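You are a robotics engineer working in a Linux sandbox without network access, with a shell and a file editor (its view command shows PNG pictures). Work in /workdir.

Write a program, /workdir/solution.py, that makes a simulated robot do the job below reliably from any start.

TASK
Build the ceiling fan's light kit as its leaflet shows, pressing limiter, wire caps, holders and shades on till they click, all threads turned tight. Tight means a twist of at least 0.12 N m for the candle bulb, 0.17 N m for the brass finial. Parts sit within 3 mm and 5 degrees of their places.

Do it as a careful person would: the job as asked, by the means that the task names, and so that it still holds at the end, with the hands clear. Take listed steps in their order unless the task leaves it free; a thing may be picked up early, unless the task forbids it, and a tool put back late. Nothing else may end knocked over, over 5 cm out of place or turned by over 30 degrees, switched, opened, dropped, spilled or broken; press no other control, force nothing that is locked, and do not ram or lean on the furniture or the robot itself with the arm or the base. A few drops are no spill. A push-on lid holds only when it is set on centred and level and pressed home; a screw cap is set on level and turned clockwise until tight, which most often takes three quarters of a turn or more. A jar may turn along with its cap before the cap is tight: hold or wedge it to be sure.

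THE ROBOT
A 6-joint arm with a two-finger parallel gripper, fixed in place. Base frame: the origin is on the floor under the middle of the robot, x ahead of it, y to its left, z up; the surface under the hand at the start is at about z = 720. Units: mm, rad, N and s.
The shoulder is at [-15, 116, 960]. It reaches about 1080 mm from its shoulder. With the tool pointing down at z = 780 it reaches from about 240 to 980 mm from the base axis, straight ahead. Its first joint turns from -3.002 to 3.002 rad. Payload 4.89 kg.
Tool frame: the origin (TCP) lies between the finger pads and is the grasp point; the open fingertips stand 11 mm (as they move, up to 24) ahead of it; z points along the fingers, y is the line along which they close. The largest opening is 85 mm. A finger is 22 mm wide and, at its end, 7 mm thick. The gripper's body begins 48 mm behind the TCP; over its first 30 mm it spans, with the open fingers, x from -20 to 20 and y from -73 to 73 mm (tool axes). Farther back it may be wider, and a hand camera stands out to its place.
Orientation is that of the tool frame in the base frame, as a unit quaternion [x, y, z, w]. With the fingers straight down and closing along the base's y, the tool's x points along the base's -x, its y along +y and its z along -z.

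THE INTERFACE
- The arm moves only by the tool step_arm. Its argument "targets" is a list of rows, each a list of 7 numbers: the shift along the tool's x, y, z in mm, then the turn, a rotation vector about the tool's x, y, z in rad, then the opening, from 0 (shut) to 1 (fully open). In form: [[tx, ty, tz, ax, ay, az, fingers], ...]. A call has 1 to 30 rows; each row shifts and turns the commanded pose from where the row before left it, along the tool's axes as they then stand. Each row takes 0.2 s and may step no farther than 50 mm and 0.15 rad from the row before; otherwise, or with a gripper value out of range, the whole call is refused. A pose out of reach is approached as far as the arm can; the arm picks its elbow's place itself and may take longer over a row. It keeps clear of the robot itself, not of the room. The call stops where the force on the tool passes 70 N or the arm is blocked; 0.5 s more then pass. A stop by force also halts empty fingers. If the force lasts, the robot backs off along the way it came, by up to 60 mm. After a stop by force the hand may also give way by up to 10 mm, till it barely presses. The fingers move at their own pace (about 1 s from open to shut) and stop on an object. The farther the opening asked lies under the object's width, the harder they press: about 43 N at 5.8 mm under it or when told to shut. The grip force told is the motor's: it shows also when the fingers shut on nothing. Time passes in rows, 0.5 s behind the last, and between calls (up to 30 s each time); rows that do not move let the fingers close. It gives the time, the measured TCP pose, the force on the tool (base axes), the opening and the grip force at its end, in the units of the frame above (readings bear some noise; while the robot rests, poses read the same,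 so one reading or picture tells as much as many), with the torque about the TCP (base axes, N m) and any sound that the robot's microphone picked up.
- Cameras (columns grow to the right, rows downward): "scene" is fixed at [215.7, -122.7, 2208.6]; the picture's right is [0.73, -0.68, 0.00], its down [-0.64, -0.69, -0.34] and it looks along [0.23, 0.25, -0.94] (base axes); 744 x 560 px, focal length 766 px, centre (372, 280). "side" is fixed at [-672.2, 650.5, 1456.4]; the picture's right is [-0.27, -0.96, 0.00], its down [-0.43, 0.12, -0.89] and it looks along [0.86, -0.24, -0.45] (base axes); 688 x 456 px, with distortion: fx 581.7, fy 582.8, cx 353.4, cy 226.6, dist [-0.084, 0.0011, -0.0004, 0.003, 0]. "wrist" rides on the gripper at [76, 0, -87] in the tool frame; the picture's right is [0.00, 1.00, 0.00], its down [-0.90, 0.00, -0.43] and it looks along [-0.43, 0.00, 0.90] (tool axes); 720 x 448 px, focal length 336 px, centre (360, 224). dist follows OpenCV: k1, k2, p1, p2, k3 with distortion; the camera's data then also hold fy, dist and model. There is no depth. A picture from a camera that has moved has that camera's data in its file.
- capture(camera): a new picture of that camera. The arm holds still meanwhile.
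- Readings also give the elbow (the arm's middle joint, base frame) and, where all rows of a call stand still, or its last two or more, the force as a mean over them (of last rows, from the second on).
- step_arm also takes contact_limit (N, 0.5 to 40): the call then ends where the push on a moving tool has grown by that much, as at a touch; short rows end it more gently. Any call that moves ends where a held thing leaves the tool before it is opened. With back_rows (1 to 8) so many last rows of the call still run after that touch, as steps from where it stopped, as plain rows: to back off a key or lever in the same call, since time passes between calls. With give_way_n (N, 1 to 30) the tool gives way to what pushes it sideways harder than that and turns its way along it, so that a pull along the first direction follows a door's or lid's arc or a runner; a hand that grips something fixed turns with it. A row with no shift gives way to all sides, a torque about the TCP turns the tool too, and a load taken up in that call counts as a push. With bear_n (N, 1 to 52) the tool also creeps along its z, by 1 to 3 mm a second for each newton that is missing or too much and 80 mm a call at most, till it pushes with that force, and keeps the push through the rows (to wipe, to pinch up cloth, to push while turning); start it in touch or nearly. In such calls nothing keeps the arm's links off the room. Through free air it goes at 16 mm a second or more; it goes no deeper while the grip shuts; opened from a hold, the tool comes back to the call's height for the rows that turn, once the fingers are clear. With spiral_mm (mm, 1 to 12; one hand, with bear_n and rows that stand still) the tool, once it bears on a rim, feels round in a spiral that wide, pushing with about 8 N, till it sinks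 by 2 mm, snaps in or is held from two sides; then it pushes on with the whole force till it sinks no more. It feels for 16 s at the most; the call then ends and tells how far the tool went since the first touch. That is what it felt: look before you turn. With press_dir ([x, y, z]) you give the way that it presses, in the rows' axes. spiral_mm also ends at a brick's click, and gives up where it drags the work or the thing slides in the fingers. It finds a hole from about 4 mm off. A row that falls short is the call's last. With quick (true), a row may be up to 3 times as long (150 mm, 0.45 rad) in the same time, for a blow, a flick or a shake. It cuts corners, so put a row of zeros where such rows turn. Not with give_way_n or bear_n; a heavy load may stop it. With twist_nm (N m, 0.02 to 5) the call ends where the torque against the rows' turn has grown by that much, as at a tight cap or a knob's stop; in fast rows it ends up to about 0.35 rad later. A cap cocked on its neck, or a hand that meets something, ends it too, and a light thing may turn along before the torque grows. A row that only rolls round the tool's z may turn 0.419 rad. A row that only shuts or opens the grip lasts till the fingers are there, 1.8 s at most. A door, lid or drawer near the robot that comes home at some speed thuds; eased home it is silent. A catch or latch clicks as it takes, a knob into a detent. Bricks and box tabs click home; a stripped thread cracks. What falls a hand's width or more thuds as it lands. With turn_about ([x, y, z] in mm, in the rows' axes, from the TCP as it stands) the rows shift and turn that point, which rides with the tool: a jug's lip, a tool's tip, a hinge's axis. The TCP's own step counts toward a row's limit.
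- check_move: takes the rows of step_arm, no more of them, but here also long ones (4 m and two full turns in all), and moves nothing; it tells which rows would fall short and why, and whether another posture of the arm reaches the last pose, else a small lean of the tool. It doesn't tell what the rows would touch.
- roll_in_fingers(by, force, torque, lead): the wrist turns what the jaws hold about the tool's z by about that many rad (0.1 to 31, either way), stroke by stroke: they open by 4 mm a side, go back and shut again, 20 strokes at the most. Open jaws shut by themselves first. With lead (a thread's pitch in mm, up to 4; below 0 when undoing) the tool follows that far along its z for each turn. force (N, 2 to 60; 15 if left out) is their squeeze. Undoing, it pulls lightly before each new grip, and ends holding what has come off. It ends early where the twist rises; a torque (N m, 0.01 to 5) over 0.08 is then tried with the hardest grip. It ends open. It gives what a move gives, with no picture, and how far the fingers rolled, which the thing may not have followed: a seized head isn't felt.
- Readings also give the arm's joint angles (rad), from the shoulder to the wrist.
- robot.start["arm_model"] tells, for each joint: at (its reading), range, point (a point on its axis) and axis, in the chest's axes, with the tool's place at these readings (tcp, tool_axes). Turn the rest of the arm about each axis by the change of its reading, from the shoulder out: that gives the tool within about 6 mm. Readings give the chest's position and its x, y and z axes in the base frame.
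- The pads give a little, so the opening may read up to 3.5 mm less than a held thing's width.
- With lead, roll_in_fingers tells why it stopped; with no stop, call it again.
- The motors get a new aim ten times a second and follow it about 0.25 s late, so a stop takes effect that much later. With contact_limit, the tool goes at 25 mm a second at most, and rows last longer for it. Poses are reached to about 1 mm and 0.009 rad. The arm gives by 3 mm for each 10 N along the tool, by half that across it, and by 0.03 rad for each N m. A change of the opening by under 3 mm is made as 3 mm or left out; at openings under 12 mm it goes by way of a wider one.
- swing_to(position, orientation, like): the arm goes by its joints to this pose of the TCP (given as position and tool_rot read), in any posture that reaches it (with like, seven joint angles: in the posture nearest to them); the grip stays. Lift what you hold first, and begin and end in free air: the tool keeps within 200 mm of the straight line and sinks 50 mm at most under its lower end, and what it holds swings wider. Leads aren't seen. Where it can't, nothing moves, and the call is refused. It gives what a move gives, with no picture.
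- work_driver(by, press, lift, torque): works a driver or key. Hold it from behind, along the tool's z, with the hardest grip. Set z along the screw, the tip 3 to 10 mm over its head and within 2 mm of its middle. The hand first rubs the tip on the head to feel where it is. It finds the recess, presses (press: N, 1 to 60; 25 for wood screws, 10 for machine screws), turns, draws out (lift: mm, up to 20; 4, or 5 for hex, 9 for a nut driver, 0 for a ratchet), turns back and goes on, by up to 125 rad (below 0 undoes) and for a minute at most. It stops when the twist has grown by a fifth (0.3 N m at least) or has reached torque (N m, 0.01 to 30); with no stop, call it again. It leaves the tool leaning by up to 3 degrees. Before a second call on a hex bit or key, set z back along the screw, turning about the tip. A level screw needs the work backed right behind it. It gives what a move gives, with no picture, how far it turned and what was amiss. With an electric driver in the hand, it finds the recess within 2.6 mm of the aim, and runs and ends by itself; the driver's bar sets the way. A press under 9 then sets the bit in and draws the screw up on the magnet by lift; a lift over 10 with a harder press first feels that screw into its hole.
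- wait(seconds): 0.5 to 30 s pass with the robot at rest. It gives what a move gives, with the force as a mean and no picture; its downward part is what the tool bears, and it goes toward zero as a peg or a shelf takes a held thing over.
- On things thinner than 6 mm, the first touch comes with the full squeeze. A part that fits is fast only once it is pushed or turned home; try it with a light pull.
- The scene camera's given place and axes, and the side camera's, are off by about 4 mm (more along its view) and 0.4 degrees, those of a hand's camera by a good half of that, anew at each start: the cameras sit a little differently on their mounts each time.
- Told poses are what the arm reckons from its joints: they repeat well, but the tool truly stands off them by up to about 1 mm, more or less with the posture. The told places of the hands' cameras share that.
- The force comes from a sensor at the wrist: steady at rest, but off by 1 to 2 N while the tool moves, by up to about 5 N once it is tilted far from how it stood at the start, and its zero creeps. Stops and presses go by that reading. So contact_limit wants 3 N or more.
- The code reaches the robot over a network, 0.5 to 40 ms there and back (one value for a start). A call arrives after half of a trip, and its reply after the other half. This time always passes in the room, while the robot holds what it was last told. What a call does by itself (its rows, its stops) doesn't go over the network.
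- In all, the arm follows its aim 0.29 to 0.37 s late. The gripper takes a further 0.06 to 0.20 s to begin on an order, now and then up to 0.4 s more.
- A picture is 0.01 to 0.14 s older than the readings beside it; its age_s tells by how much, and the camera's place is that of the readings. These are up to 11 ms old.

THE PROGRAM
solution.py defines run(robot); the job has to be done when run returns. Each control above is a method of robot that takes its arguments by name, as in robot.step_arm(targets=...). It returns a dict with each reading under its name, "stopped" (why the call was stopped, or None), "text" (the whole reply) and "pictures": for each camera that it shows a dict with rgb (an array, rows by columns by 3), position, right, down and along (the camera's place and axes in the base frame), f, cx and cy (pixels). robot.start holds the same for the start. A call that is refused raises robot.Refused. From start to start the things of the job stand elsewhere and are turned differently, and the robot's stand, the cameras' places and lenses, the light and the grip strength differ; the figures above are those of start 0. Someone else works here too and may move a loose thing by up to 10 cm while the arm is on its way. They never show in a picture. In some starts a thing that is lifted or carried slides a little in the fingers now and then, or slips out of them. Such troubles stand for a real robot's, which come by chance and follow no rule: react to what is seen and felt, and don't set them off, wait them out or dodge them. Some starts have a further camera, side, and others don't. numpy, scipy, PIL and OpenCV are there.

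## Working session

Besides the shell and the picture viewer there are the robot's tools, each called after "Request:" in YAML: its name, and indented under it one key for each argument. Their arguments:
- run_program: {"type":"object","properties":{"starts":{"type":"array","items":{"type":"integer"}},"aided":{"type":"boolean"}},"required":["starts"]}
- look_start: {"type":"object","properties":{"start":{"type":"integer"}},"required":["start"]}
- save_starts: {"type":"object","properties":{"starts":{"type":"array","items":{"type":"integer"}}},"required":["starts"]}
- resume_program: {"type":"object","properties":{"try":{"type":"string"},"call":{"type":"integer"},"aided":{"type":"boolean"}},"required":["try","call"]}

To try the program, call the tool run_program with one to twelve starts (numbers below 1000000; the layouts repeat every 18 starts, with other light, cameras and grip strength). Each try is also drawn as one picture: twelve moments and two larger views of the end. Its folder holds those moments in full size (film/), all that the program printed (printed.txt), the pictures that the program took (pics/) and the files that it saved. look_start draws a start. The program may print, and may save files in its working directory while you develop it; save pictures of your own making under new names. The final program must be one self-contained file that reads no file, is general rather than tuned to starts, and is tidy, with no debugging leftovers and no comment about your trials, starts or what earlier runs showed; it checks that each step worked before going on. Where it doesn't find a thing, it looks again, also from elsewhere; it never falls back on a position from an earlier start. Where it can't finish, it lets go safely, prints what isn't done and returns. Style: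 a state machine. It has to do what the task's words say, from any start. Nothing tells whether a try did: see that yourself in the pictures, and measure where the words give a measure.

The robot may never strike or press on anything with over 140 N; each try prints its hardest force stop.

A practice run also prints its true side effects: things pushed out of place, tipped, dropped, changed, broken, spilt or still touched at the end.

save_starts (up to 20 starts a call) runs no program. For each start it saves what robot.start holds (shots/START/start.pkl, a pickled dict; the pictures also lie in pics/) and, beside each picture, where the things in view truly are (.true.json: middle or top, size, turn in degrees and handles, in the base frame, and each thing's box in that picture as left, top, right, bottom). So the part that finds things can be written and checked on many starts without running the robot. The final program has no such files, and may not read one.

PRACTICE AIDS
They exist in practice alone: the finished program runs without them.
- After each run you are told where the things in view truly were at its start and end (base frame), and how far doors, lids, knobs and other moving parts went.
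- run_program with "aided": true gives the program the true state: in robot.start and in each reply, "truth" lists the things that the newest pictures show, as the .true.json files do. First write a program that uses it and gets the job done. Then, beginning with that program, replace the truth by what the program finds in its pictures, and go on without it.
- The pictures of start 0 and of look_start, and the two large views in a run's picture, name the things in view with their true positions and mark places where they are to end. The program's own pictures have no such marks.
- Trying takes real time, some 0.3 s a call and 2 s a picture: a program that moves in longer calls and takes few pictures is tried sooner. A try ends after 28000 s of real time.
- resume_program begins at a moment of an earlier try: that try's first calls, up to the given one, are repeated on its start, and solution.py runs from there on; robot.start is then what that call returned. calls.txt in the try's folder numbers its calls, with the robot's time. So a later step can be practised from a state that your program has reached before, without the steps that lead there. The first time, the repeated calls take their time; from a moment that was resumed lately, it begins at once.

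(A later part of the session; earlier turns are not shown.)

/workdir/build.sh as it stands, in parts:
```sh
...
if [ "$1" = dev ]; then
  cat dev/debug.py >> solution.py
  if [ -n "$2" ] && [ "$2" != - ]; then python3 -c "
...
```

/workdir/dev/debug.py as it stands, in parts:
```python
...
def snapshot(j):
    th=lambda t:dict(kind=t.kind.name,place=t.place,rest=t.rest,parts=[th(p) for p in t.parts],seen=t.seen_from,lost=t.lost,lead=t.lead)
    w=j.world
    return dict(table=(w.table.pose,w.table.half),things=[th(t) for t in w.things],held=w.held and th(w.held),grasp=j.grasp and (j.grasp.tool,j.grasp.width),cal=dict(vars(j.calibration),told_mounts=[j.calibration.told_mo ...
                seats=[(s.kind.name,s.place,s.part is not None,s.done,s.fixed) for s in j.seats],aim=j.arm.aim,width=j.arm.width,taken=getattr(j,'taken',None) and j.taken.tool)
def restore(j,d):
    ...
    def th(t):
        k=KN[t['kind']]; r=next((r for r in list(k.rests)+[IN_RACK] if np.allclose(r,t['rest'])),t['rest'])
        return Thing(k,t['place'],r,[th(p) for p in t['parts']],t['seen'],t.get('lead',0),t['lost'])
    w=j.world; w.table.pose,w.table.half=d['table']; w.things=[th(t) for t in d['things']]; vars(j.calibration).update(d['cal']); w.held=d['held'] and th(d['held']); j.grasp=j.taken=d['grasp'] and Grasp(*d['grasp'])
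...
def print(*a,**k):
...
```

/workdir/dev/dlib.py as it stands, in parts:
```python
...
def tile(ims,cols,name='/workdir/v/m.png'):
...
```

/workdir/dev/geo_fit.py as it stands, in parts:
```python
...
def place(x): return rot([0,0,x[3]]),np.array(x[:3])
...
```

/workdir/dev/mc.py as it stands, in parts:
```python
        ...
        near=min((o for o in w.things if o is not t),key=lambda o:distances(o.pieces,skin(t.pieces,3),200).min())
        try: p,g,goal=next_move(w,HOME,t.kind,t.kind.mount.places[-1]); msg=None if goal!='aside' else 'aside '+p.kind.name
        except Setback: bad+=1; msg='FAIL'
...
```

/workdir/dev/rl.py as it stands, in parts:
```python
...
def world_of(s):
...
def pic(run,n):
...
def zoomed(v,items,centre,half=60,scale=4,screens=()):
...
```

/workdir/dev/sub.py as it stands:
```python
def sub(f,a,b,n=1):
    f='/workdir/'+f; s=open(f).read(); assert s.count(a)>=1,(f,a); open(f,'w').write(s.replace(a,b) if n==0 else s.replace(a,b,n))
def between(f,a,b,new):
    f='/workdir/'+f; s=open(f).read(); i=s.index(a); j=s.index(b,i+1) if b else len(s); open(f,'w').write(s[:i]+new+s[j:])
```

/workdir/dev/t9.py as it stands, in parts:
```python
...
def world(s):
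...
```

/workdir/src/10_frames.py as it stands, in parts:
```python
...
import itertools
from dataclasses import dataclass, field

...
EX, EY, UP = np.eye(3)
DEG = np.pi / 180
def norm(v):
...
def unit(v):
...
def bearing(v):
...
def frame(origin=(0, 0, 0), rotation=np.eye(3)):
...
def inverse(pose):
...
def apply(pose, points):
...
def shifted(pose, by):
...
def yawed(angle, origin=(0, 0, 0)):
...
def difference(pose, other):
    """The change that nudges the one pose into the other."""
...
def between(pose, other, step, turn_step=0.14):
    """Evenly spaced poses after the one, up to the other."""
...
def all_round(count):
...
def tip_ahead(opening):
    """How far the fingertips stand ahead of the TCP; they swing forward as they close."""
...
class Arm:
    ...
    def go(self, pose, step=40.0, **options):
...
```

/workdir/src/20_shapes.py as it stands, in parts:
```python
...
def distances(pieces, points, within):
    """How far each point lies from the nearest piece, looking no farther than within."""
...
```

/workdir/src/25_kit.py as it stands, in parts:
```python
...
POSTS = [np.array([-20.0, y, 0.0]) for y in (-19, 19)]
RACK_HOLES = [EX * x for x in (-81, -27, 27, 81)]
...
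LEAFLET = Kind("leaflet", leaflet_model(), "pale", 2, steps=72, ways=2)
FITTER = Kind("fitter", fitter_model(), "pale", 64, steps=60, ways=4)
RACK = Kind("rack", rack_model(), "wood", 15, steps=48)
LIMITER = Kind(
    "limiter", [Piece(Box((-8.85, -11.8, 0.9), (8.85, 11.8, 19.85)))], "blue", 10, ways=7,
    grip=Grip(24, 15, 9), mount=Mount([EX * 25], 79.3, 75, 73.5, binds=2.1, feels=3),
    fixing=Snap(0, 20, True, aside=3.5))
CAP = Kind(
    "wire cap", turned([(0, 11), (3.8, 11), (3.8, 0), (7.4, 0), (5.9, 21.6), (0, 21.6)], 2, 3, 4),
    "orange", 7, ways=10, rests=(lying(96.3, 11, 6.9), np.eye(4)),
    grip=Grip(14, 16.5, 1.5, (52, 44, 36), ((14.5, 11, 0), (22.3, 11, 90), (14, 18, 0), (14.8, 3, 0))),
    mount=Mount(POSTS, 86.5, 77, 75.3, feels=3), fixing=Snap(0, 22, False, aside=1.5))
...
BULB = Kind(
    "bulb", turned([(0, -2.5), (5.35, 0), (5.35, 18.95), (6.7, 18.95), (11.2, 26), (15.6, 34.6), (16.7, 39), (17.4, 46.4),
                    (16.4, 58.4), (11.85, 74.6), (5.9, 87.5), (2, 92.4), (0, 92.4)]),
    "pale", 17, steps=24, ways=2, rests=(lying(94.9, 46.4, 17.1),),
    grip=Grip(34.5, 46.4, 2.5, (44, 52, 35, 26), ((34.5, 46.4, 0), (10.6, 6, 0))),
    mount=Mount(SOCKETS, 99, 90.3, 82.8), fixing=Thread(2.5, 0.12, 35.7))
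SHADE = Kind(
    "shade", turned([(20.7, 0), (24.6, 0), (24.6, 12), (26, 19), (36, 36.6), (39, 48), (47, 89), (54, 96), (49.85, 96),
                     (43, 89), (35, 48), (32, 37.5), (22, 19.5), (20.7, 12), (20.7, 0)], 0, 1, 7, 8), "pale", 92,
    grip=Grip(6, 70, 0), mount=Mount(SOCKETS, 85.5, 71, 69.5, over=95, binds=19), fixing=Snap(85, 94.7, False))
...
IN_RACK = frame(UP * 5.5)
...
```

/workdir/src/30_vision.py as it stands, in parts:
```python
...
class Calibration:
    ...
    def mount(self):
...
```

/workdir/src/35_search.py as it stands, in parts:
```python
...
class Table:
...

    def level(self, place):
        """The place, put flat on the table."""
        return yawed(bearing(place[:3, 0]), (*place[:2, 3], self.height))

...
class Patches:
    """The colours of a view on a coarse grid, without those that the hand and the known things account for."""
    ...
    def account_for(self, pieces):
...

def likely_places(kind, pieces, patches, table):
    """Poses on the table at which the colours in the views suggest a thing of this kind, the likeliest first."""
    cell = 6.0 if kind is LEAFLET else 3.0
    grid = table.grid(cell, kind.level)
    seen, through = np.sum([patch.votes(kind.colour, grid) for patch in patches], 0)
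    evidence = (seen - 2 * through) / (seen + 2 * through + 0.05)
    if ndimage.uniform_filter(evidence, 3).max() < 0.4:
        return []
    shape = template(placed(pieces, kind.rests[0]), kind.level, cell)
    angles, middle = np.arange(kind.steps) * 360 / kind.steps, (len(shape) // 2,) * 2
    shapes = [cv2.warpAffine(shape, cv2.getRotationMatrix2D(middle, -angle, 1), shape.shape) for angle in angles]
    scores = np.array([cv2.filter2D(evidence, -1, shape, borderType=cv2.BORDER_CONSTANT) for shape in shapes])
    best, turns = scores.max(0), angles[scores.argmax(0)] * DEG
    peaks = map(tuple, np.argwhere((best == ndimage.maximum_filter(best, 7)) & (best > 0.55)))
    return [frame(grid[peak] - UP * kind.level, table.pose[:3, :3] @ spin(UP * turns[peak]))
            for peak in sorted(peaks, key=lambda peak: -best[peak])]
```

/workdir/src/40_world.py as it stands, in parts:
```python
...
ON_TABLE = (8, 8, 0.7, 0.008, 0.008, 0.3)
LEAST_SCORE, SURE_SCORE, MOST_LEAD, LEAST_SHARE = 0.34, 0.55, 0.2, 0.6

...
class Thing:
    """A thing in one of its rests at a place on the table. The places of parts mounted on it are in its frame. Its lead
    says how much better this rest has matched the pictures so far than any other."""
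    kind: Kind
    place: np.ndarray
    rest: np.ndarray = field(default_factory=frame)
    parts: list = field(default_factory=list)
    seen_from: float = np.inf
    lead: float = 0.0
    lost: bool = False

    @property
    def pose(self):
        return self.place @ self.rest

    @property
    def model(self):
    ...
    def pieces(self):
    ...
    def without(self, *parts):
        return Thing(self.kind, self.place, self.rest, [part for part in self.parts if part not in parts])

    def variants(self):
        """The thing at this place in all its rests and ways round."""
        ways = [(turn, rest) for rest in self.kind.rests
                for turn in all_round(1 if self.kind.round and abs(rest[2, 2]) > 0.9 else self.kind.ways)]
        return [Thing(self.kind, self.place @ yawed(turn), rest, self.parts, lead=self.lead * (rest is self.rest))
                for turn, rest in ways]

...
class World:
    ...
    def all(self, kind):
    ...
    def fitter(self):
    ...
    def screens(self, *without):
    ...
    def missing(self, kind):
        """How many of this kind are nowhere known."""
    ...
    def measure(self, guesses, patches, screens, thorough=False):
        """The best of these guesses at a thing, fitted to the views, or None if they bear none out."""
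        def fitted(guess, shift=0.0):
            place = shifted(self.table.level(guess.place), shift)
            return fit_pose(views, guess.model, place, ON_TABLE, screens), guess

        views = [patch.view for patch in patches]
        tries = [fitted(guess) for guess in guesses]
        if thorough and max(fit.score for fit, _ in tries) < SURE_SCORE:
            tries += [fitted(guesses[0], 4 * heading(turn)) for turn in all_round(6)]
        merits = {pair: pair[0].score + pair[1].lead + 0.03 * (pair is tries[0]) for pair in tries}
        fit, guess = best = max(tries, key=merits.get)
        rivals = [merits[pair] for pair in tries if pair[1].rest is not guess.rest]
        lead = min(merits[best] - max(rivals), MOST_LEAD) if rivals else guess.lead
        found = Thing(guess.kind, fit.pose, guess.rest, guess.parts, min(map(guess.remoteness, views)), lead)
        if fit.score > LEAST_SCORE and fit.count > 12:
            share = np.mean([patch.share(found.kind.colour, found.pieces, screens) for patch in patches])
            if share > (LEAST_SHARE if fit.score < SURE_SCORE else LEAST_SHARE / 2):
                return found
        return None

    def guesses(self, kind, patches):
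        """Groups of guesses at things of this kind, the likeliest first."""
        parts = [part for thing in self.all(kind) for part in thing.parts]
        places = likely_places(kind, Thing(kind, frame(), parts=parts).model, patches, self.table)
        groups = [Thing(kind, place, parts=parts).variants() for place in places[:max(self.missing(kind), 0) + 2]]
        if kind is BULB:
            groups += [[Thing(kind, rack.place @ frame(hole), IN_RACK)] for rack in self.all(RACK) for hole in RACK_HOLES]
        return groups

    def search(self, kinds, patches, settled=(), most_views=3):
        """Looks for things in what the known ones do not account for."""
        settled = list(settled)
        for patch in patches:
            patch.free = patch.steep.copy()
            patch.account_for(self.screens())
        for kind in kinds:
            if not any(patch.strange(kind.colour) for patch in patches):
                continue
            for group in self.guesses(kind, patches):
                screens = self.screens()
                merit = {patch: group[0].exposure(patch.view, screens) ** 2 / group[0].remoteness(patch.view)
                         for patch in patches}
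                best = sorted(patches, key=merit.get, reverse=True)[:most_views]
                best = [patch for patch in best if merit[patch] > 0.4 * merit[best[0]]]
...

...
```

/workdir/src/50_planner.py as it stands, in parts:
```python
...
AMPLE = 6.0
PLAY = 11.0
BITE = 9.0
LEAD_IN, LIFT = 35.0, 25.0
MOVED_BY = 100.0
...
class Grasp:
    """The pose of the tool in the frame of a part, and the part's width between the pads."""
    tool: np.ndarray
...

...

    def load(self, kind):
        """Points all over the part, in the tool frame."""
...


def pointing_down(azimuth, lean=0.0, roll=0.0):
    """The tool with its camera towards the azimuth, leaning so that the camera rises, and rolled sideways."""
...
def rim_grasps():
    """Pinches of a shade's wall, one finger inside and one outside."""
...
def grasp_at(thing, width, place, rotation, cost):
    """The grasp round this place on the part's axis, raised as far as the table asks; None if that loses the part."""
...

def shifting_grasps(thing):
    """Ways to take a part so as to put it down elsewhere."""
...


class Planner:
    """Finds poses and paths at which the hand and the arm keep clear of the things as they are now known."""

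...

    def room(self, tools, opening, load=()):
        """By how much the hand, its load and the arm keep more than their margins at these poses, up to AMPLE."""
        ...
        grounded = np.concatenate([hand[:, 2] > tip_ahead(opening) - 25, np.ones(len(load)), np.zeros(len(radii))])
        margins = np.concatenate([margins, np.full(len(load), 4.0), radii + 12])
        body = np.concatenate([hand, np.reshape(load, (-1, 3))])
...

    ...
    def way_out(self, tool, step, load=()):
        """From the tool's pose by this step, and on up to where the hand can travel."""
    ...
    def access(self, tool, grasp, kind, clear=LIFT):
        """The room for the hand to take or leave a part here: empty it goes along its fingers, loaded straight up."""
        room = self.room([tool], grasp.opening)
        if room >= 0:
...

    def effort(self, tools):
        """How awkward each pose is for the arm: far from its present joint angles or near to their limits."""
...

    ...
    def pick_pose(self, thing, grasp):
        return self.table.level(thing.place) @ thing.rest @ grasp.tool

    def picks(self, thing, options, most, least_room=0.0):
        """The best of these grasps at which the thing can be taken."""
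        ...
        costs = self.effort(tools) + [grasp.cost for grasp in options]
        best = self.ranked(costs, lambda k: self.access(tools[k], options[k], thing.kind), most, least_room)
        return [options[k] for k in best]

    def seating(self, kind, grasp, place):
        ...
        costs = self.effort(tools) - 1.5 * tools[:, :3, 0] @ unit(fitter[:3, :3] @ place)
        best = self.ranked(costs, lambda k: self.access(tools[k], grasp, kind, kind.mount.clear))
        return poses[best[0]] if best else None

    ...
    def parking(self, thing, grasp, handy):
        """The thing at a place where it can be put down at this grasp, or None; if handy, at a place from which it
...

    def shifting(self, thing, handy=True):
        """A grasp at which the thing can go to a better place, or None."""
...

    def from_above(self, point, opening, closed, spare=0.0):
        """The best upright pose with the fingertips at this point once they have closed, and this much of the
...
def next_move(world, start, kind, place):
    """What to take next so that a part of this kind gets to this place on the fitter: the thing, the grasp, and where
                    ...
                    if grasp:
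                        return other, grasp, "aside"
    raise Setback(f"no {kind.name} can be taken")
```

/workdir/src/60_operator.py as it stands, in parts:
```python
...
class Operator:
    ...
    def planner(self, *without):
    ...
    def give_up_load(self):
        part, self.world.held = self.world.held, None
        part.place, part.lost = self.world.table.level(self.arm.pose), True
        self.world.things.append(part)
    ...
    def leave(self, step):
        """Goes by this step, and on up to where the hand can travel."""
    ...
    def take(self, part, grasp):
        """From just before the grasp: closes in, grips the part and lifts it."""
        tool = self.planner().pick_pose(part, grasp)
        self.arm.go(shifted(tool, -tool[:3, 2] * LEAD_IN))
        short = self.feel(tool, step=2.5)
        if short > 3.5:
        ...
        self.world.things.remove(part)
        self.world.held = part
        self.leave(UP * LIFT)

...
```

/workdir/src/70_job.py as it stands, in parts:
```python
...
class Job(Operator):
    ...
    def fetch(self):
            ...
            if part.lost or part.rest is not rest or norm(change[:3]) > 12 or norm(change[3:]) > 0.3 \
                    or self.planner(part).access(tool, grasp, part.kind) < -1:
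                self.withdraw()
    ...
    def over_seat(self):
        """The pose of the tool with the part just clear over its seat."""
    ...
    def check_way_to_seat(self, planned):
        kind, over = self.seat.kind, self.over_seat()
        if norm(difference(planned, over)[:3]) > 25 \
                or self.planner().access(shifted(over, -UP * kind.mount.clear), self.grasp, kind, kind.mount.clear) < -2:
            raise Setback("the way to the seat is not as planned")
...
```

Request:
run_program:
  starts: [2,5,8,15]
  aided: true

```text
start 2: the program ran to its end; ended at 686 s after 302 calls; force stops 0; side effects: none; picture: runs/043_start2/film.png
truly, at the start (base frame, mm): fan light fitter middle [549.0, 156.0, 791.0], turned -44.0 degrees; hub cover middle [828.0, -27.0, 747.0], turned -49.0 degrees; shade holder middle [787.0, 117.0, 730.0], turned 44.0 degrees; candle bulb middle [542.0, -47.0, 738.0], turned 152.0 degrees; glass shade middle [246.0, 549.0, 768.0], turned -161.0 degrees; shade holder middle [950.0, 32.0, 730.0], turned -12.0 degrees; candle bulb middle [739.0, 48.0, 738.0], turned -40.0 degrees; glass shade middle [431.0, 386.0, 768.0], turned 92.0 degrees; shade holder middle [713.0, -171.0, 730.0], turned -51.0 degrees; candle bulb middle [877.0, -167.0, 738.0], turned 94.0 degrees; glass shade middle [361.0, 226.0, 768.0], turned -55.0 degrees; shade holder middle [804.0, -261.0, 730.0], turned -158.0 degrees; candle bulb middle [617.0, -130.0, 738.0], turned -165.0 degrees; glass shade middle [225.0, 339.0, 768.0], turned -53.0 degrees; wire cap middle [439.0, 32.0, 727.0], turned -60.0 degrees; wire cap middle [412.0, 111.0, 727.0], turned 173.0 degrees
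truly, at the end (base frame, mm): fan light fitter middle [579.0, 145.0, 791.0], turned -32.0 degrees; hub cover middle [828.0, -28.0, 747.0], turned -49.0 degrees; shade holder middle [688.0, 169.0, 796.0], turned -168.0 degrees; candle bulb middle [799.0, 140.0, 736.0], turned -170.0 degrees; glass shade middle [246.0, 549.0, 768.0], turned -161.0 degrees; shade holder middle [950.0, 32.0, 730.0], turned -17.0 degrees; candle bulb middle [688.0, 169.0, 855.0], turned -50.0 degrees; glass shade middle [431.0, 386.0, 768.0], turned 92.0 degrees; shade holder middle [554.0, 254.0, 796.0], turned 142.0 degrees; candle bulb middle [683.0, 62.0, 736.0], turned -45.0 degrees; glass shade middle [361.0, 226.0, 768.0], turned -55.0 degrees; shade holder middle [470.0, 118.0, 810.0], turned -118.0 degrees; candle bulb middle [821.0, 48.0, 736.0], turned 49.0 degrees; glass shade middle [225.0, 339.0, 768.0], turned -53.0 degrees; wire cap middle [573.0, 171.0, 808.0], turned 91.0 degrees; wire cap middle [552.0, 139.0, 808.0], turned 138.0 degrees
DROP limiter hover foot 161 pic 19 -> [] 
DROP wire cap mid foot 122 pic 23 -> [([1.0, -1.0, 88.0], 0)] 
DROP wire cap low foot 95 pic 30 -> [([-0.0, -0.0, 88.0], 0)] 
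DROP holder table foot 73 pic 45 -> [([-0.0, 0.0, 10.0], 0)] 
DROP holder hover foot 161 pic 48 -> [([0.0, -0.0, 88.0], 18)] 
DROP bulb mid foot 130 pic 52 -> [([1.0, 0.0, 135.0], 0)] 
bulb: the arm did not get where it was sent
DROP bulb table foot 209 pic 55 -> [([32.0, 11.0, 135.0], 0)] : thud
DROP bulb hover foot 164 pic 58 -> [([29.0, 11.0, 135.0], 0)] 
bulb: something is in the way of the hand
bulb: something is in the way of the hand
bulb: something is in the way of the hand
bulb: something is in the way of the hand
bulb: something is in the way of the hand
bulb: something is in the way of the hand
bulb: something is in the way of the hand
bulb: something is in the way of the hand
bulb: something is in the way of the hand
Not done: bulb, shade, shade, cover, finial

start 5: the program ran to its end; ended at 1324 s after 630 calls; force stops 0; side effects: none; picture: runs/043_start5/film.png
truly, at the start (base frame, mm): fan light fitter middle [548.0, 281.0, 791.0], turned 57.0 degrees; hub cover middle [809.0, 106.0, 747.0], turned -51.0 degrees; shade holder middle [378.0, 155.0, 730.0], turned -54.0 degrees; candle bulb middle [410.0, 72.0, 738.0], turned -133.0 degrees; glass shade middle [205.0, 598.0, 768.0], turned -128.0 degrees; shade holder middle [528.0, 10.0, 730.0], turned -72.0 degrees; candle bulb middle [732.0, 201.0, 738.0], turned 42.0 degrees; glass shade middle [363.0, 536.0, 768.0], turned 113.0 degrees; shade holder middle [597.0, -73.0, 730.0], turned 114.0 degrees; candle bulb middle [687.0, -142.0, 738.0], turned 63.0 degrees; glass shade middle [300.0, 322.0, 768.0], turned -42.0 degrees; shade holder middle [871.0, -48.0, 730.0], turned -129.0 degrees; candle bulb middle [754.0, -215.0, 738.0], turned -174.0 degrees;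 glass shade middle [179.0, 415.0, 768.0], turned -111.0 degrees; wire cap middle [415.0, 451.0, 727.0], turned 131.0 degrees; wire cap middle [438.0, 402.0, 727.0], turned -71.0 degrees
truly, at the end (base frame, mm): fan light fitter middle [549.0, 282.0, 791.0], turned 65.0 degrees; hub cover middle [809.0, 106.0, 747.0], turned -50.0 degrees; shade holder middle [654.0, 320.0, 796.0], turned 90.0 degrees; candle bulb middle [446.0, 117.0, 736.0], turned 57.0 degrees; glass shade middle [205.0, 598.0, 768.0], turned -128.0 degrees; shade holder middle [510.0, 387.0, 796.0], turned 111.0 degrees; candle bulb middle [654.0, 320.0, 855.0], turned -26.0 degrees; glass shade middle [363.0, 536.0, 768.0], turned 113.0 degrees; shade holder middle [585.0, 178.0, 810.0], turned -34.0 degrees; candle bulb middle [896.0, 150.0, 736.0], turned -65.0 degrees; glass shade middle [300.0, 322.0, 768.0], turned -42.0 degrees; shade holder middle [871.0, -48.0, 730.0], turned -128.0 degrees; candle bulb middle [743.0, 196.0, 736.0], turned -27.0 degrees; glass shade middle [179.0, 415.0, 768.0], turned -111.0 degrees; wire cap middle [523.0, 272.0, 808.0], turned -87.0 degrees; wire cap middle [557.0, 256.0, 808.0], turned -19.0 degrees
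DROP limiter table foot 71 pic 18 -> [] 
DROP wire cap hover foot 160 pic 24 -> [([-1.0, -1.0, 88.0], 0)] 
DROP wire cap mid foot 122 pic 31 -> [([-0.0, -0.0, 88.0], 0)] 
DROP holder low foot 107 pic 45 -> [([-1.0, 1.0, 90.0], 8)] 
DROP holder table foot 72 pic 48 -> [([-1.0, 0.0, 10.0], 0)] 
DROP bulb hover foot 162 pic 51 -> [([1.0, -0.0, 135.0], 0)] 
bulb: the arm did not get where it was sent
bulb: something is in the way of the hand
DROP bulb table foot 221 pic 55 -> [([-4.0, 4.0, 135.0], 0)] : thud
DROP bulb hover foot 164 pic 58 -> [([-1.0, 15.0, 135.0], 0)] : thud
bulb: the fitter is not where it was
bulb: the fitter is not to be seen
bulb: the fitter is not to be seen
bulb: the fitter is not to be seen
bulb: the fitter is not to be seen
bulb: the fitter is not to be seen
bulb: the fitter is not to be seen
bulb: the fitter is not to be seen
bulb: the fitter is not to be seen
Not done: bulb, shade, shade, cover, finial

start 8: the program ran to its end; ended at 376 s after 177 calls; force stops 0; side effects: none; picture: runs/043_start8/film.png
truly, at the start (base frame, mm): fan light fitter middle [590.0, 289.0, 791.0], turned -12.0 degrees; hub cover middle [826.0, 190.0, 747.0], turned -23.0 degrees; shade holder middle [442.0, 157.0, 730.0], turned -15.0 degrees; candle bulb middle [656.0, -22.0, 738.0], turned -53.0 degrees; glass shade middle [281.0, 617.0, 768.0], turned 155.0 degrees; shade holder middle [565.0, 38.0, 730.0], turned 169.0 degrees; candle bulb middle [708.0, 104.0, 738.0], turned -37.0 degrees; glass shade middle [405.0, 459.0, 768.0], turned 79.0 degrees; shade holder middle [704.0, -107.0, 730.0], turned -92.0 degrees; candle bulb middle [920.0, -110.0, 738.0], turned -47.0 degrees; glass shade middle [288.0, 331.0, 768.0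], turned -40.0 degrees; shade holder middle [760.0, -190.0, 730.0], turned -11.0 degrees; candle bulb middle [848.0, -61.0, 738.0], turned -136.0 degrees; glass shade middle [151.0, 502.0, 768.0], turned 66.0 degrees; wire cap middle [619.0, -82.0, 727.0], turned 32.0 degrees; wire cap middle [730.0, 150.0, 727.0], turned 73.0 degrees
truly, at the end (base frame, mm): fan light fitter middle [589.0, 290.0, 791.0], turned -13.0 degrees; hub cover middle [826.0, 190.0, 747.0], turned -23.0 degrees; shade holder middle [400.0, 248.0, 730.0], turned -11.0 degrees; candle bulb middle [656.0, -22.0, 738.0], turned -53.0 degrees; glass shade middle [281.0, 617.0, 768.0], turned 155.0 degrees; shade holder middle [684.0, 350.0, 796.0], turned 125.0 degrees; candle bulb middle [708.0, 104.0, 738.0], turned -37.0 degrees; glass shade middle [405.0, 459.0, 768.0], turned 79.0 degrees; shade holder middle [649.0, 196.0, 796.0], turned 124.0 degrees; candle bulb middle [920.0, -110.0, 738.0], turned -47.0 degrees; glass shade middle [288.0, 331.0, 768.0], turned -40.0 degrees; shade holder middle [759.0, -189.0, 730.0], turned -10.0 degrees; candle bulb middle [848.0, -61.0, 738.0], turned -136.0 degrees; glass shade middle [151.0, 502.0, 768.0], turned 66.0 degrees; wire cap middle [574.0, 313.0, 808.0], turned 122.0 degrees; wire cap middle [566.0, 276.0, 808.0], turned -147.0 degrees
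DROP limiter hover foot 160 pic 20 -> [] 
DROP wire cap mid foot 127 pic 24 -> [([1.0, 0.0, 88.0], 0)] 
DROP wire cap low foot 95 pic 31 -> [([0.0, -0.0, 88.0], 0)] 
DROP holder table foot 58 pic 48 -> [([-0.0, 0.0, 10.0], 0)] 
holder: it is not to be seen
holder: it is not to be seen
Not done: holder, bulb, bulb, bulb, bulb, shade, shade, cover, finial

start 15: the program ran to its end; ended at 238 s after 99 calls; force stops 0; side effects: none; picture: runs/043_start15/film.png
truly, at the start (base frame, mm): fan light fitter middle [660.0, 220.0, 791.0], turned -47.0 degrees; hub cover middle [1030.0, -2.0, 747.0], turned -29.0 degrees; shade holder middle [529.0, 123.0, 730.0], turned 147.0 degrees; candle bulb middle [837.0, 153.0, 738.0], turned -14.0 degrees; glass shade middle [560.0, 512.0, 768.0], turned 139.0 degrees; shade holder middle [750.0, -60.0, 730.0], turned -45.0 degrees; candle bulb middle [996.0, -122.0, 738.0], turned 131.0 degrees; glass shade middle [462.0, 426.0, 768.0], turned -47.0 degrees; shade holder middle [854.0, -221.0, 730.0], turned 134.0 degrees; candle bulb middle [894.0, -118.0, 738.0], turned -158.0 degrees; glass shade middle [405.0, 251.0, 768.0], turned -178.0 degrees; shade holder middle [941.0, -182.0, 730.0], turned -148.0 degrees; candle bulb middle [975.0, 171.0, 738.0], turned -148.0 degrees; glass shade middle [255.0, 388.0, 768.0], turned 93.0 degrees; wire cap middle [638.0, 1.0, 727.0], turned -14.0 degrees; wire cap middle [806.0, 324.0, 727.0], turned 78.0 degrees
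truly, at the end (base frame, mm): fan light fitter middle [660.0, 220.0, 791.0], turned -47.0 degrees; hub cover middle [1030.0, -2.0, 747.0], turned -29.0 degrees; shade holder middle [529.0, 123.0, 730.0], turned 147.0 degrees; candle bulb middle [835.0, 147.0, 736.0], turned -93.0 degrees; glass shade middle [560.0, 512.0, 768.0], turned 139.0 degrees; shade holder middle [750.0, -60.0, 730.0], turned -45.0 degrees; candle bulb middle [996.0, -122.0, 738.0], turned 131.0 degrees; glass shade middle [462.0, 426.0, 768.0], turned -47.0 degrees; shade holder middle [854.0, -221.0, 730.0], turned 134.0 degrees; candle bulb middle [894.0, -118.0, 738.0], turned -158.0 degrees; glass shade middle [405.0, 251.0, 768.0], turned -178.0 degrees; shade holder middle [941.0, -182.0, 730.0], turned -148.0 degrees; candle bulb middle [975.0, 171.0, 738.0], turned -148.0 degrees; glass shade middle [255.0, 388.0, 768.0], turned 93.0 degrees; wire cap middle [717.0, 68.0, 727.0], turned 102.0 degrees; wire cap middle [661.0, 247.0, 808.0], turned 120.0 degrees
DROP limiter hover foot 161 pic 20 -> [] 
DROP wire cap mid foot 123 pic 32 -> [([0.0, -0.0, 88.0], 0)] 
wire cap: it is not to be seen
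wire cap: it is not to be seen
Not done: wire cap, holder, holder, holder, holder, bulb, bulb, bulb, bulb, shade, shade, cover, finial
```

```bash
cd /workdir; python3 - <<'E'
exec(open('dev/rl.py').read())
ims=[]
for run,n in (('043_start2',19),('043_start8',20),('043_start15',20)):
    v,w,g,d=pic(run,n); ims.append(zoomed(v,[],apply(w.fitter.place,np.array([25,0,80.])),half=50,scale=4))
v,w,g,d=pic('043_start5',18); ims.append(cv2.resize(v.rgb[74:274,260:460,::-1],None,fx=2,fy=2))
for run,n in (('042_start13',19),('042_start15',19),('042_start11',19),('042_start23',19)):
    v,w,g,d=pic(run,n); t=w.all(LIMITER)
    if t: ims.append(zoomed(v,[],t[0].middle,half=50,scale=4))
tile(ims,4)
E
```

```text
(no output)
```

View /workdir/v/m.png

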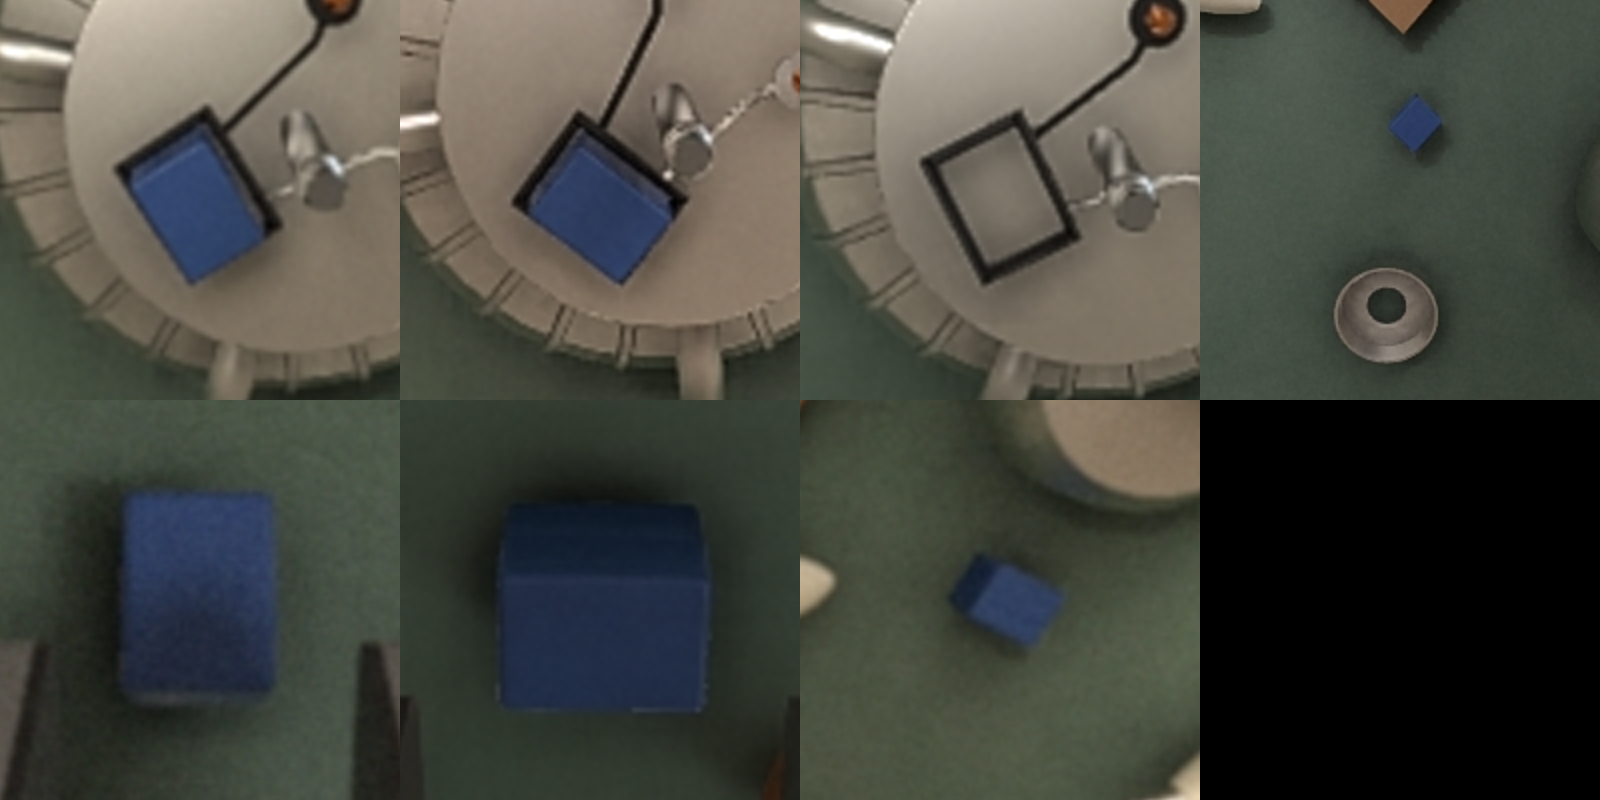

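```bash
cd /workdir && cp -r src /tmp/src_042 && python3 - <<'E'
exec(open('dev/sub.py').read())
# ---- floors
sub('src/35_search.py','''    def level(self, place):
        """The place, put flat on the table."""
        return yawed(bearing(place[:3, 0]), (*place[:2, 3], self.height))''','''    def level(self, place, floor=0.0):
        """The place, put flat on the table or on a floor so far over it."""
        return yawed(bearing(place[:3, 0]), (*place[:2, 3], self.height + floor))''')
sub('src/35_search.py','''def likely_places(kind, pieces, patches, table):
    """Poses on the table at which the colours in the views suggest a thing of this kind, the likeliest first."""
    cell = 6.0 if kind is LEAFLET else 3.0
    grid = table.grid(cell, kind.level)''','''def likely_places(kind, pieces, patches, table, floor):
    """Poses on this floor at which the colours in the views suggest a thing of this kind, the likeliest first."""
    cell = 6.0 if kind is LEAFLET else 3.0
    grid = table.grid(cell, floor + kind.level)''')
sub('src/40_world.py','''LEAST_SCORE, SURE''','''RAISED_FLOORS = (73.5, 20.0, 3.5)
LEAST_SCORE, SURE''')
sub('src/40_world.py','''    """A thing in one of its rests at a place on the table. The places of parts mounted on it are in its frame. Its lead
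    says how much better this rest has matched the pictures so far than any other."""''',
'''    """A thing in one of its rests, at a place on the table or on a floor so far over it. The places of parts mounted on
    it are in its frame. Its lead says how much better this rest has matched the pictures so far than any other."""''')
sub('src/40_world.py','''    seen_from: float = np.inf
''','''    floor: float = 0.0
    seen_from: float = np.inf
''')
sub('src/40_world.py','''        return Thing(self.kind, self.place, self.rest, [part for part in self.parts if part not in parts])''',
'''        return replace(self, parts=[part for part in self.parts if part not in parts])''')
sub('src/40_world.py','''        return [Thing(self.kind, self.place @ yawed(turn), rest, self.parts, lead=self.lead * (rest is self.rest))
                for turn, rest in ways]''','''        return [replace(self, place=self.place @ yawed(turn), rest=rest, lead=self.lead * (rest is self.rest))
                for turn, rest in ways]''')
sub('src/10_frames.py','import dataclass, field','import dataclass, field, replace')
sub('src/40_world.py','self.table.level(guess.place), shift','self.table.level(guess.place, guess.floor), shift')
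sub('src/40_world.py','''        found = Thing(guess.kind, fit.pose, guess.rest, guess.parts, min(map(guess.remoteness, views)), lead)''',
'''        found = replace(guess, place=fit.pose, seen_from=min(map(guess.remoteness, views)), lead=lead, lost=False)''')
between('src/40_world.py','    def guesses(self','        for kind in kinds:','''    def guesses(self, kind, patches, floor):
        """Groups of guesses at things of this kind, the likeliest first."""
        parts = [part for thing in self.all(kind) for part in thing.parts]
        places = likely_places(kind, Thing(kind, frame(), parts=parts).model, patches, self.table, floor)
        places = [place for place in places if not floor or distances(self.screens(), place[None, :3, 3], 9)[0] < 2]
        groups = [Thing(kind, place, parts=parts, floor=floor).variants() for place in places]
        groups = groups[:max(self.missing(kind), 0) + 2]
        if kind is BULB:
            groups += [[Thing(kind, rack.place @ frame(hole), IN_RACK)] for rack in self.all(RACK) for hole in RACK_HOLES]
        return groups

    def search(self, kinds, patches, settled=(), most_views=3, floor=0.0):
        """Looks for things in what the known ones do not account for. A raised floor is the top of a known thing, so
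        there only the mounted parts are left out."""
        settled = list(settled)
        for patch in patches:
            patch.free = patch.steep.copy()
            patch.account_for(self.fitter.pieces[len(FITTER.pieces):] if floor else self.screens())
''')
sub('src/40_world.py','self.guesses(kind, patches):','self.guesses(kind, patches, floor):')
sub('src/50_planner.py','self.table.level(thing.place) @ thing.rest','self.table.level(thing.place, thing.floor) @ thing.rest')
sub('src/60_operator.py','part.place, part.lost = self.world.table.level(self.arm.pose), True','part.place, part.floor, part.lost = self.world.table.level(self.arm.pose), 0.0, True')
for f in ('dev/debug.py','dev/rl.py'): sub(f,"t['seen'],t.get('lead',0)","t.get('floor',0),t['seen'],t.get('lead',0)")
sub('dev/debug.py',"lead=t.lead","lead=t.lead,floor=t.floor")
E
python3 - <<'E'
exec(open('/workdir/dev/rl.py').read())
np.set_printoptions(precision=1)
for n in range(40,47):
    v,w,g,d=pic('041_start18',n); w.held=None
    p=Patches(v,w.table); t0=time.time(); w.search([CAP],[p],floor=73.5)
    print(n,v.eye,[(t.middle,t.lost,t.floor,t.upright,bearing(t.place[:3,0])/DEG) for t in w.all(CAP)],[t for t in d['truth'] if t['name']=='wire cap' and t['tilt']>5][:1],round(time.time()-t0,1))
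E
```

```text
40 [ 382.4  256.1 1139.7] [(array([496. , 328. , 800.9]), False, 73.5, np.False_, np.float64(16.956072760663282))] [{'name': 'wire cap', 'centre': [497.0, 328.0, 801.0], 'size': [15.0, 15.0, 22.0], 'yaw': -73.0, 'tilt': 92, 'foot_top_z': [792.0, 810.0]}] 0.1
41 [ 527.5  163.4 1118.5] [(array([496.7, 328.2, 800.9]), False, 73.5, np.False_, np.float64(17.350114655735222))] [{'name': 'wire cap', 'centre': [497.0, 328.0, 801.0], 'size': [15.0, 15.0, 22.0], 'yaw': -73.0, 'tilt': 92, 'foot_top_z': [792.0, 810.0]}] 0.1
42 [ 350.8  426.4 1119.9] [(array([495.9, 328.1, 800.9]), False, 73.5, np.False_, np.float64(15.672438056520589))] [{'name': 'wire cap', 'centre': [497.0, 328.0, 801.0], 'size': [15.0, 15.0, 22.0], 'yaw': -73.0, 'tilt': 92, 'foot_top_z': [792.0, 810.0]}] 0.1
43 [ 114.7  497.4 1149.4] [(array([461.9, 310.7, 727.4]), True, 0, np.False_, np.float64(-168.81073024153494))] [{'name': 'wire cap', 'centre': [497.0, 328.0, 801.0], 'size': [15.0, 15.0, 22.0], 'yaw': -73.0, 'tilt': 92, 'foot_top_z': [792.0, 810.0]}] 0.0
44 [ 249.2  343.4 1148.9] [(array([495.6, 327.3, 800.9]), False, 73.5, np.False_, np.float64(-148.58602801089572))] [{'name': 'wire cap', 'centre': [497.0, 328.0, 801.0], 'size': [15.0, 15.0, 22.0], 'yaw': -73.0, 'tilt': 92, 'foot_top_z': [792.0, 810.0]}] 0.1
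45 [ 391.   208.3 1149.6] [(array([496.4, 328.3, 800.9]), False, 73.5, np.False_, np.float64(17.816056227957205))] [{'name': 'wire cap', 'centre': [497.0, 328.0, 801.0], 'size': [15.0, 15.0, 22.0], 'yaw': -73.0, 'tilt': 92, 'foot_top_z': [792.0, 810.0]}] 0.1
46 [ 550.    73.1 1149.6] [(array([496.2, 328.1, 800.9]), False, 73.5, np.False_, np.float64(16.590290336168362))] [{'name': 'wire cap', 'centre': [497.0, 328.0, 801.0], 'size': [15.0, 15.0, 22.0], 'yaw': -73.0, 'tilt': 92, 'foot_top_z': [792.0, 810.0]}] 0.1
```

```bash
cd /workdir && python3 - <<'E'
exec(open('dev/sub.py').read())
sub('src/50_planner.py','''PLAY = 11.0
BITE = 9.0
''','''PLAY, TIGHT_PLAY = 11.0, 5.0
BITE = 9.0
''')
between('src/50_planner.py','    """The pose of the tool in the frame of a part','    def load','''    """The pose of the tool in the frame of a part, and the part's width between the pads. A tight grasp makes do with
    little room."""
    tool: np.ndarray
    width: float
    cost: float = 0.0
    tight: bool = False

    @property
    def opening(self):
        return self.width + (TIGHT_PLAY if self.tight else PLAY)

''')
sub('src/50_planner.py','''class Planner:
''','''def tight_grasps(thing):
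    """Ways to take a part that is hemmed in: also with the edges or the very tips of the pads."""
    def fits(grasp):
        tool = thing.rest @ grasp.tool
        tips = apply(tool, UP * tip_ahead(grasp.width))
        return tips[2] - lowest_corner(tool, grasp.width) > 1 and tips[2] - lowest_corner(tool, 0) < thing.middle_height - 1

    shifts = [np.array([x, 0, z]) for x in (0, 7, -7) for z in (0, -3.5)]
    found = [Grasp(grasp.tool @ frame(shift), grasp.width, grasp.cost / 3 + norm(shift) / 3, True)
             for grasp in shifting_grasps(thing) for shift in shifts]
    return list(filter(fits, found))


class Planner:
''')
E
sed -n '/^def grasp_at/,/^def final/p' src/50_planner.py
```

```text
def grasp_at(thing, width, place, rotation, cost):
    """The grasp round this place on the part's axis, raised as far as the table asks; None if that loses the part."""
    tips = apply(thing.rest, UP * place) + rotation[:, 2] * BITE
    lowest = tips[2] - 11 * abs(rotation[2, 0]) - ((width + PLAY) / 2 + 7) * abs(rotation[2, 1])
    rise = max(thing.kind.grip.floor - lowest, 0)
    if abs(rotation[2, 1]) > 0.01 and rise > BITE - 3.5:
        return None
    tool = frame(tips + UP * rise - rotation[:, 2] * tip_ahead(width), rotation)
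    return Grasp(inverse(thing.rest) @ tool, width, cost)


def final_grasps(thing):
```

```bash
cd /workdir && python3 - <<'E'
exec(open('dev/sub.py').read())
between('src/50_planner.py','def tight_grasps','class Planner:','''def tight_grasps(thing):
    """Ways to take a part that is hemmed in: also with the edges or the very tips of the pads."""
    if thing.kind is SHADE:
        return []
    return [replace(grasp, cost=(grasp.cost + abs(aside) + BITE - bite) / 3, tight=True)
            for bite in (BITE, 3.5) for aside in (0, 7, -7) for grasp in shifting_grasps(thing, bite, aside)]


''')
between('src/50_planner.py','def grasp_at','def final_grasps','''def grasp_at(thing, width, place, rotation, cost, bite=BITE, aside=0.0):
    """The grasp round this place on the part's axis, raised as far as the table asks; None if that loses the part."""
    tips = apply(thing.rest, UP * place) + rotation @ (aside, 0, bite)
    lowest = tips[2] - 11 * abs(rotation[2, 0]) - ((width + PLAY) / 2 + 7) * abs(rotation[2, 1])
    rise = max(thing.kind.grip.floor - lowest, 0)
    across, _, deep = (aside, 0, bite) + rise * rotation[2]
    if abs(rotation[2, 1]) > 0.01 and rise > bite - 3.5 or (aside or bite < BITE) and (abs(across) > 9 or deep < 2):
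        return None
    tool = frame(tips + UP * rise - rotation[:, 2] * tip_ahead(width), rotation)
    return Grasp(inverse(thing.rest) @ tool, width, cost)


''')
between('src/50_planner.py','def shifting_grasps','def tight_grasps','''def shifting_grasps(thing, bite=BITE, aside=0.0):
    """Ways to take a part so as to put it down elsewhere."""
    grip, leans = thing.kind.grip, np.array([0, 14, -14, 27, -27, 39, 50]) * DEG
    if thing.kind is SHADE:
        return list(rim_grasps())
    if not thing.kind.round:
        widths = 2 * thing.kind.pieces[0].shape.half
        ways = [(widths[1 - k % 2], grip.place, azimuth, 0, 0) for k, azimuth in enumerate(all_round(4))]
    elif thing.upright:
        ways = [(grip.width, grip.place, azimuth, 0, 0) for azimuth in all_round(24)]
    else:
        ways = [(width, place, azimuth, roll * DEG, 1.5 * rank) for rank, (width, place, angle) in enumerate(grip.holds)
                for azimuth in all_round(2) + angle * DEG for roll in ([0] if angle else np.arange(-42, 43, 10.5))]
    return list(filter(None, (
        grasp_at(thing, width, place, pointing_down(azimuth, lean, roll), cost + 7 * abs(lean) + 12 * abs(roll), bite, aside)
        for width, place, azimuth, roll, cost in ways for lean in leans)))


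''')
sub('src/50_planner.py','''    def room(self, tools, opening, load=()):''','''    def room(self, tools, opening, load=(), tight=False):''')
sub('src/50_planner.py','''        margins = np.concatenate([margins, np.full(len(load), 4.0), radii + 12])''',
'''        margins = np.concatenate([margins * (0.4 if tight else 1), np.full(len(load), -1.0 if tight else 4.0), radii + 12])''')
between('src/50_planner.py','        room = self.room([tool], grasp.opening)','    def effort','''        room = self.room([tool], grasp.opening, (), grasp.tight)
        if room >= 0:
            room = min(room, self.room(self.way_out(tool, -tool[:3, 2] * LEAD_IN), grasp.opening, (), grasp.tight))
        if room >= 0:
            load = grasp.load(kind)
            room = min(room, self.room(self.way_out(tool, UP * clear, load), grasp.width, load * 1, grasp.tight))
        return room

''')
between('src/50_planner.py','    def shifting(self','    def from_above','''    def shifting(self, thing, handy=True, options=shifting_grasps):
        """A grasp at which the thing can go to a better place, or None."""
        return next((grasp for grasp in self.picks(thing, options(thing), 3)
                     if self.parking(thing, replace(grasp, tight=False), handy)), None)

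''')
sub('src/50_planner.py','''                        return other, grasp, "aside"
''','''                        return other, grasp, "aside"
    for part in parts:
        grasp = Planner(world, start, part).shifting(part, False, tight_grasps)
        if grasp:
            return part, grasp, "handy"
''')
E
git diff --no-index /tmp/src_042/50_planner.py src/50_planner.py | grep -n "load \* 1"; sed -n '/def access/,/def effort/p' /tmp/src_042/50_planner.py
```

```text
    def access(self, tool, grasp, kind, clear=LIFT):
        """The room for the hand to take or leave a part here: empty it goes along its fingers, loaded straight up."""
        room = self.room([tool], grasp.opening)
        if room >= 0:
            room = min(room, self.room(self.way_out(tool, -tool[:3, 2] * LEAD_IN), grasp.opening))
        if room >= 0:
            room = min(room, self.room(self.way_out(tool, UP * clear, grasp.load(kind)), grasp.width))
        return room

    def effort(self, tools):bash: git: command not found
```

```bash
cd /workdir && python3 - <<'E'
exec(open('dev/sub.py').read())
sub('src/50_planner.py','''        margins = np.concatenate([margins * (0.4 if tight else 1), np.full(len(load), -1.0 if tight else 4.0), radii + 12])''',
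'''        margins = np.concatenate([margins * (0.4 if tight else 1), np.full(len(load), 4.0), radii + 12])''')
between('src/50_planner.py','    def access(self','    def effort','''    def access(self, tool, grasp, kind, step=UP * LIFT):
        """The room for the hand to take or leave a part here: empty it goes along its fingers, loaded by this step."""
        room = self.room([tool], grasp.opening, (), grasp.tight)
        if room >= 0:
            room = min(room, self.room(self.way_out(tool, -tool[:3, 2] * LEAD_IN), grasp.opening, (), grasp.tight))
        if room >= 0:
            room = min(room, self.room(self.way_out(tool, step, grasp.load(kind)), grasp.width, (), grasp.tight))
        return room

    def first_step(self, tool, grasp, kind):
        """How a part so taken gets out into the open: straight up, or first back from under something; or None."""
        load, back = grasp.load(kind), -unit(tool[:3, 2] * (1, 1, 0))
        for step in (UP * LIFT, back * 30 + UP * 5, back * 60 + UP * 5):
            points = np.concatenate([apply(pose, load) for pose in self.way_out(tool, step, load)])
            if distances(self.pieces, points, 0).min() >= -1.5:
                return step
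        return None

    def room_to_take(self, tool, grasp, kind):
        step = self.first_step(tool, grasp, kind) if self.room([tool], grasp.opening, (), grasp.tight) > -2 else None
        return -np.inf if step is None else self.access(tool, grasp, kind, step)

''')
sub('src/50_planner.py','lambda k: self.access(tools[k], options[k], thing.kind), most','lambda k: self.room_to_take(tools[k], options[k], thing.kind), most')
sub('src/50_planner.py','grasp, kind, kind.mount.clear))','grasp, kind, UP * kind.mount.clear))')
sub('src/70_job.py','self.planner(part).access(tool, grasp, part.kind) < -1','self.planner(part).room_to_take(tool, grasp, part.kind) < -1')
sub('src/70_job.py','''        kind, over = self.seat.kind, self.over_seat()
        if norm(difference(planned, over)[:3]) > 25 \\
                or self.planner().access(shifted(over, -UP * kind.mount.clear), self.grasp, kind, kind.mount.clear) < -2:''',
'''        kind, over, rise = self.seat.kind, self.over_seat(), UP * self.seat.kind.mount.clear
        if norm(difference(planned, over)[:3]) > 25 \\
                or self.planner().access(shifted(over, -rise), self.grasp, kind, rise) < -2:''')
sub('src/60_operator.py','''        tool = self.planner().pick_pose(part, grasp)
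        self.arm.go(''','''        tool = self.planner().pick_pose(part, grasp)
        step = self.planner(part).first_step(tool, grasp, part.kind)
        self.arm.go(''')
sub('src/60_operator.py','''        self.world.held = part
        self.leave(UP * LIFT)''','''        self.world.held = part
        self.leave(step)''')
sub('dev/mc.py',"msg=None if goal!='aside' else 'aside '+p.kind.name","msg='aside '+p.kind.name if goal=='aside' else 'tight' if g.tight else None")
E
export OMP_NUM_THREADS=1 OPENBLAS_NUM_THREADS=1
(python3 dev/mc.py 0 0 n 20 30 65 149 164 187 188 207 214 244 267 269 295 > /tmp/a.txt & python3 dev/mc.py 0 0 n 347 389 422 483 500 507 524 552 594 774 783 285 393 761 > /tmp/b.txt; wait); cat /tmp/a.txt /tmp/b.txt
python3 - <<'E'
exec(open('dev/rl.py').read())
s=pickle.load(open('runs/042_start14/state_114.pkl','rb')); w=world_of(s); t0=time.time()
p,g,goal=next_move(w,s['aim'],CAP,POSTS[0]); print(g.width,g.cost,g.tight,goal,time.time()-t0,Planner(w,s['aim'],p).room_to_take(p.pose@g.tool,g,CAP))
v,w,g,d=pic('041_start18',41); w.held=None; w.search([CAP],[Patches(v,w.table)],floor=73.5); t0=time.time()
p,g,goal=next_move(w,s['aim'],CAP,POSTS[0]); print(g.width,g.cost,g.tight,goal,time.time()-t0,Planner(w,s['aim'],p).room_to_take(p.pose@g.tool,g,CAP))
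E
```

```text
20 layout 16 finial aside shade gap 7 fitter r 524 1s
30 layout 1 finial tight gap 22 fitter r 540 4s
149 layout 5 wire cap tight gap 6 fitter r 529 2s
164 layout 9 wire cap FAIL gap 6 fitter r 705 2s
187 layout 9 finial FAIL gap 7 fitter r 729 3s
188 layout 7 wire cap FAIL gap 28 fitter r 639 4s
214 layout 0 wire cap tight gap 19 fitter r 472 2s
244 layout 17 wire cap FAIL gap 27 fitter r 726 2s
267 layout 9 bulb FAIL gap 19 fitter r 609 5s
295 layout 3 wire cap aside holder gap 21 holder r 478 1s
13 cases 5 bad
389 layout 2 limiter aside bulb gap 12 fitter r 489 1s
483 layout 3 wire cap aside holder gap 21 fitter r 469 1s
500 layout 12 bulb FAIL gap 10 fitter r 704 5s
507 layout 13 finial tight gap 15 fitter r 533 2s
524 layout 1 wire cap FAIL gap 27 fitter r 689 3s
552 layout 0 wire cap FAIL gap 10 fitter r 477 1s
594 layout 9 finial FAIL gap 6 fitter r 730 2s
774 layout 12 finial FAIL gap 8 fitter r 670 2s
783 layout 16 finial aside shade gap 9 fitter r 520 1s
285 layout 13 limiter FAIL gap 80 bulb r 1076 0s
393 layout 12 holder tight gap 73 bulb r 1068 0s
761 layout 13 bulb tight gap 80 leaflet r 1059 0s
14 cases 6 bad
22.3 2.8333333333333335 True handy 1.3054797649383545 4.5176179784246Traceback (most recent call last):
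  File "<stdin>", line 5, in <module>
  File "/workdir/src/50_planner.py", line 311, in next_move
    raise Setback(f"no {kind.name} can be taken")
Setback: no wire cap can be taken
```

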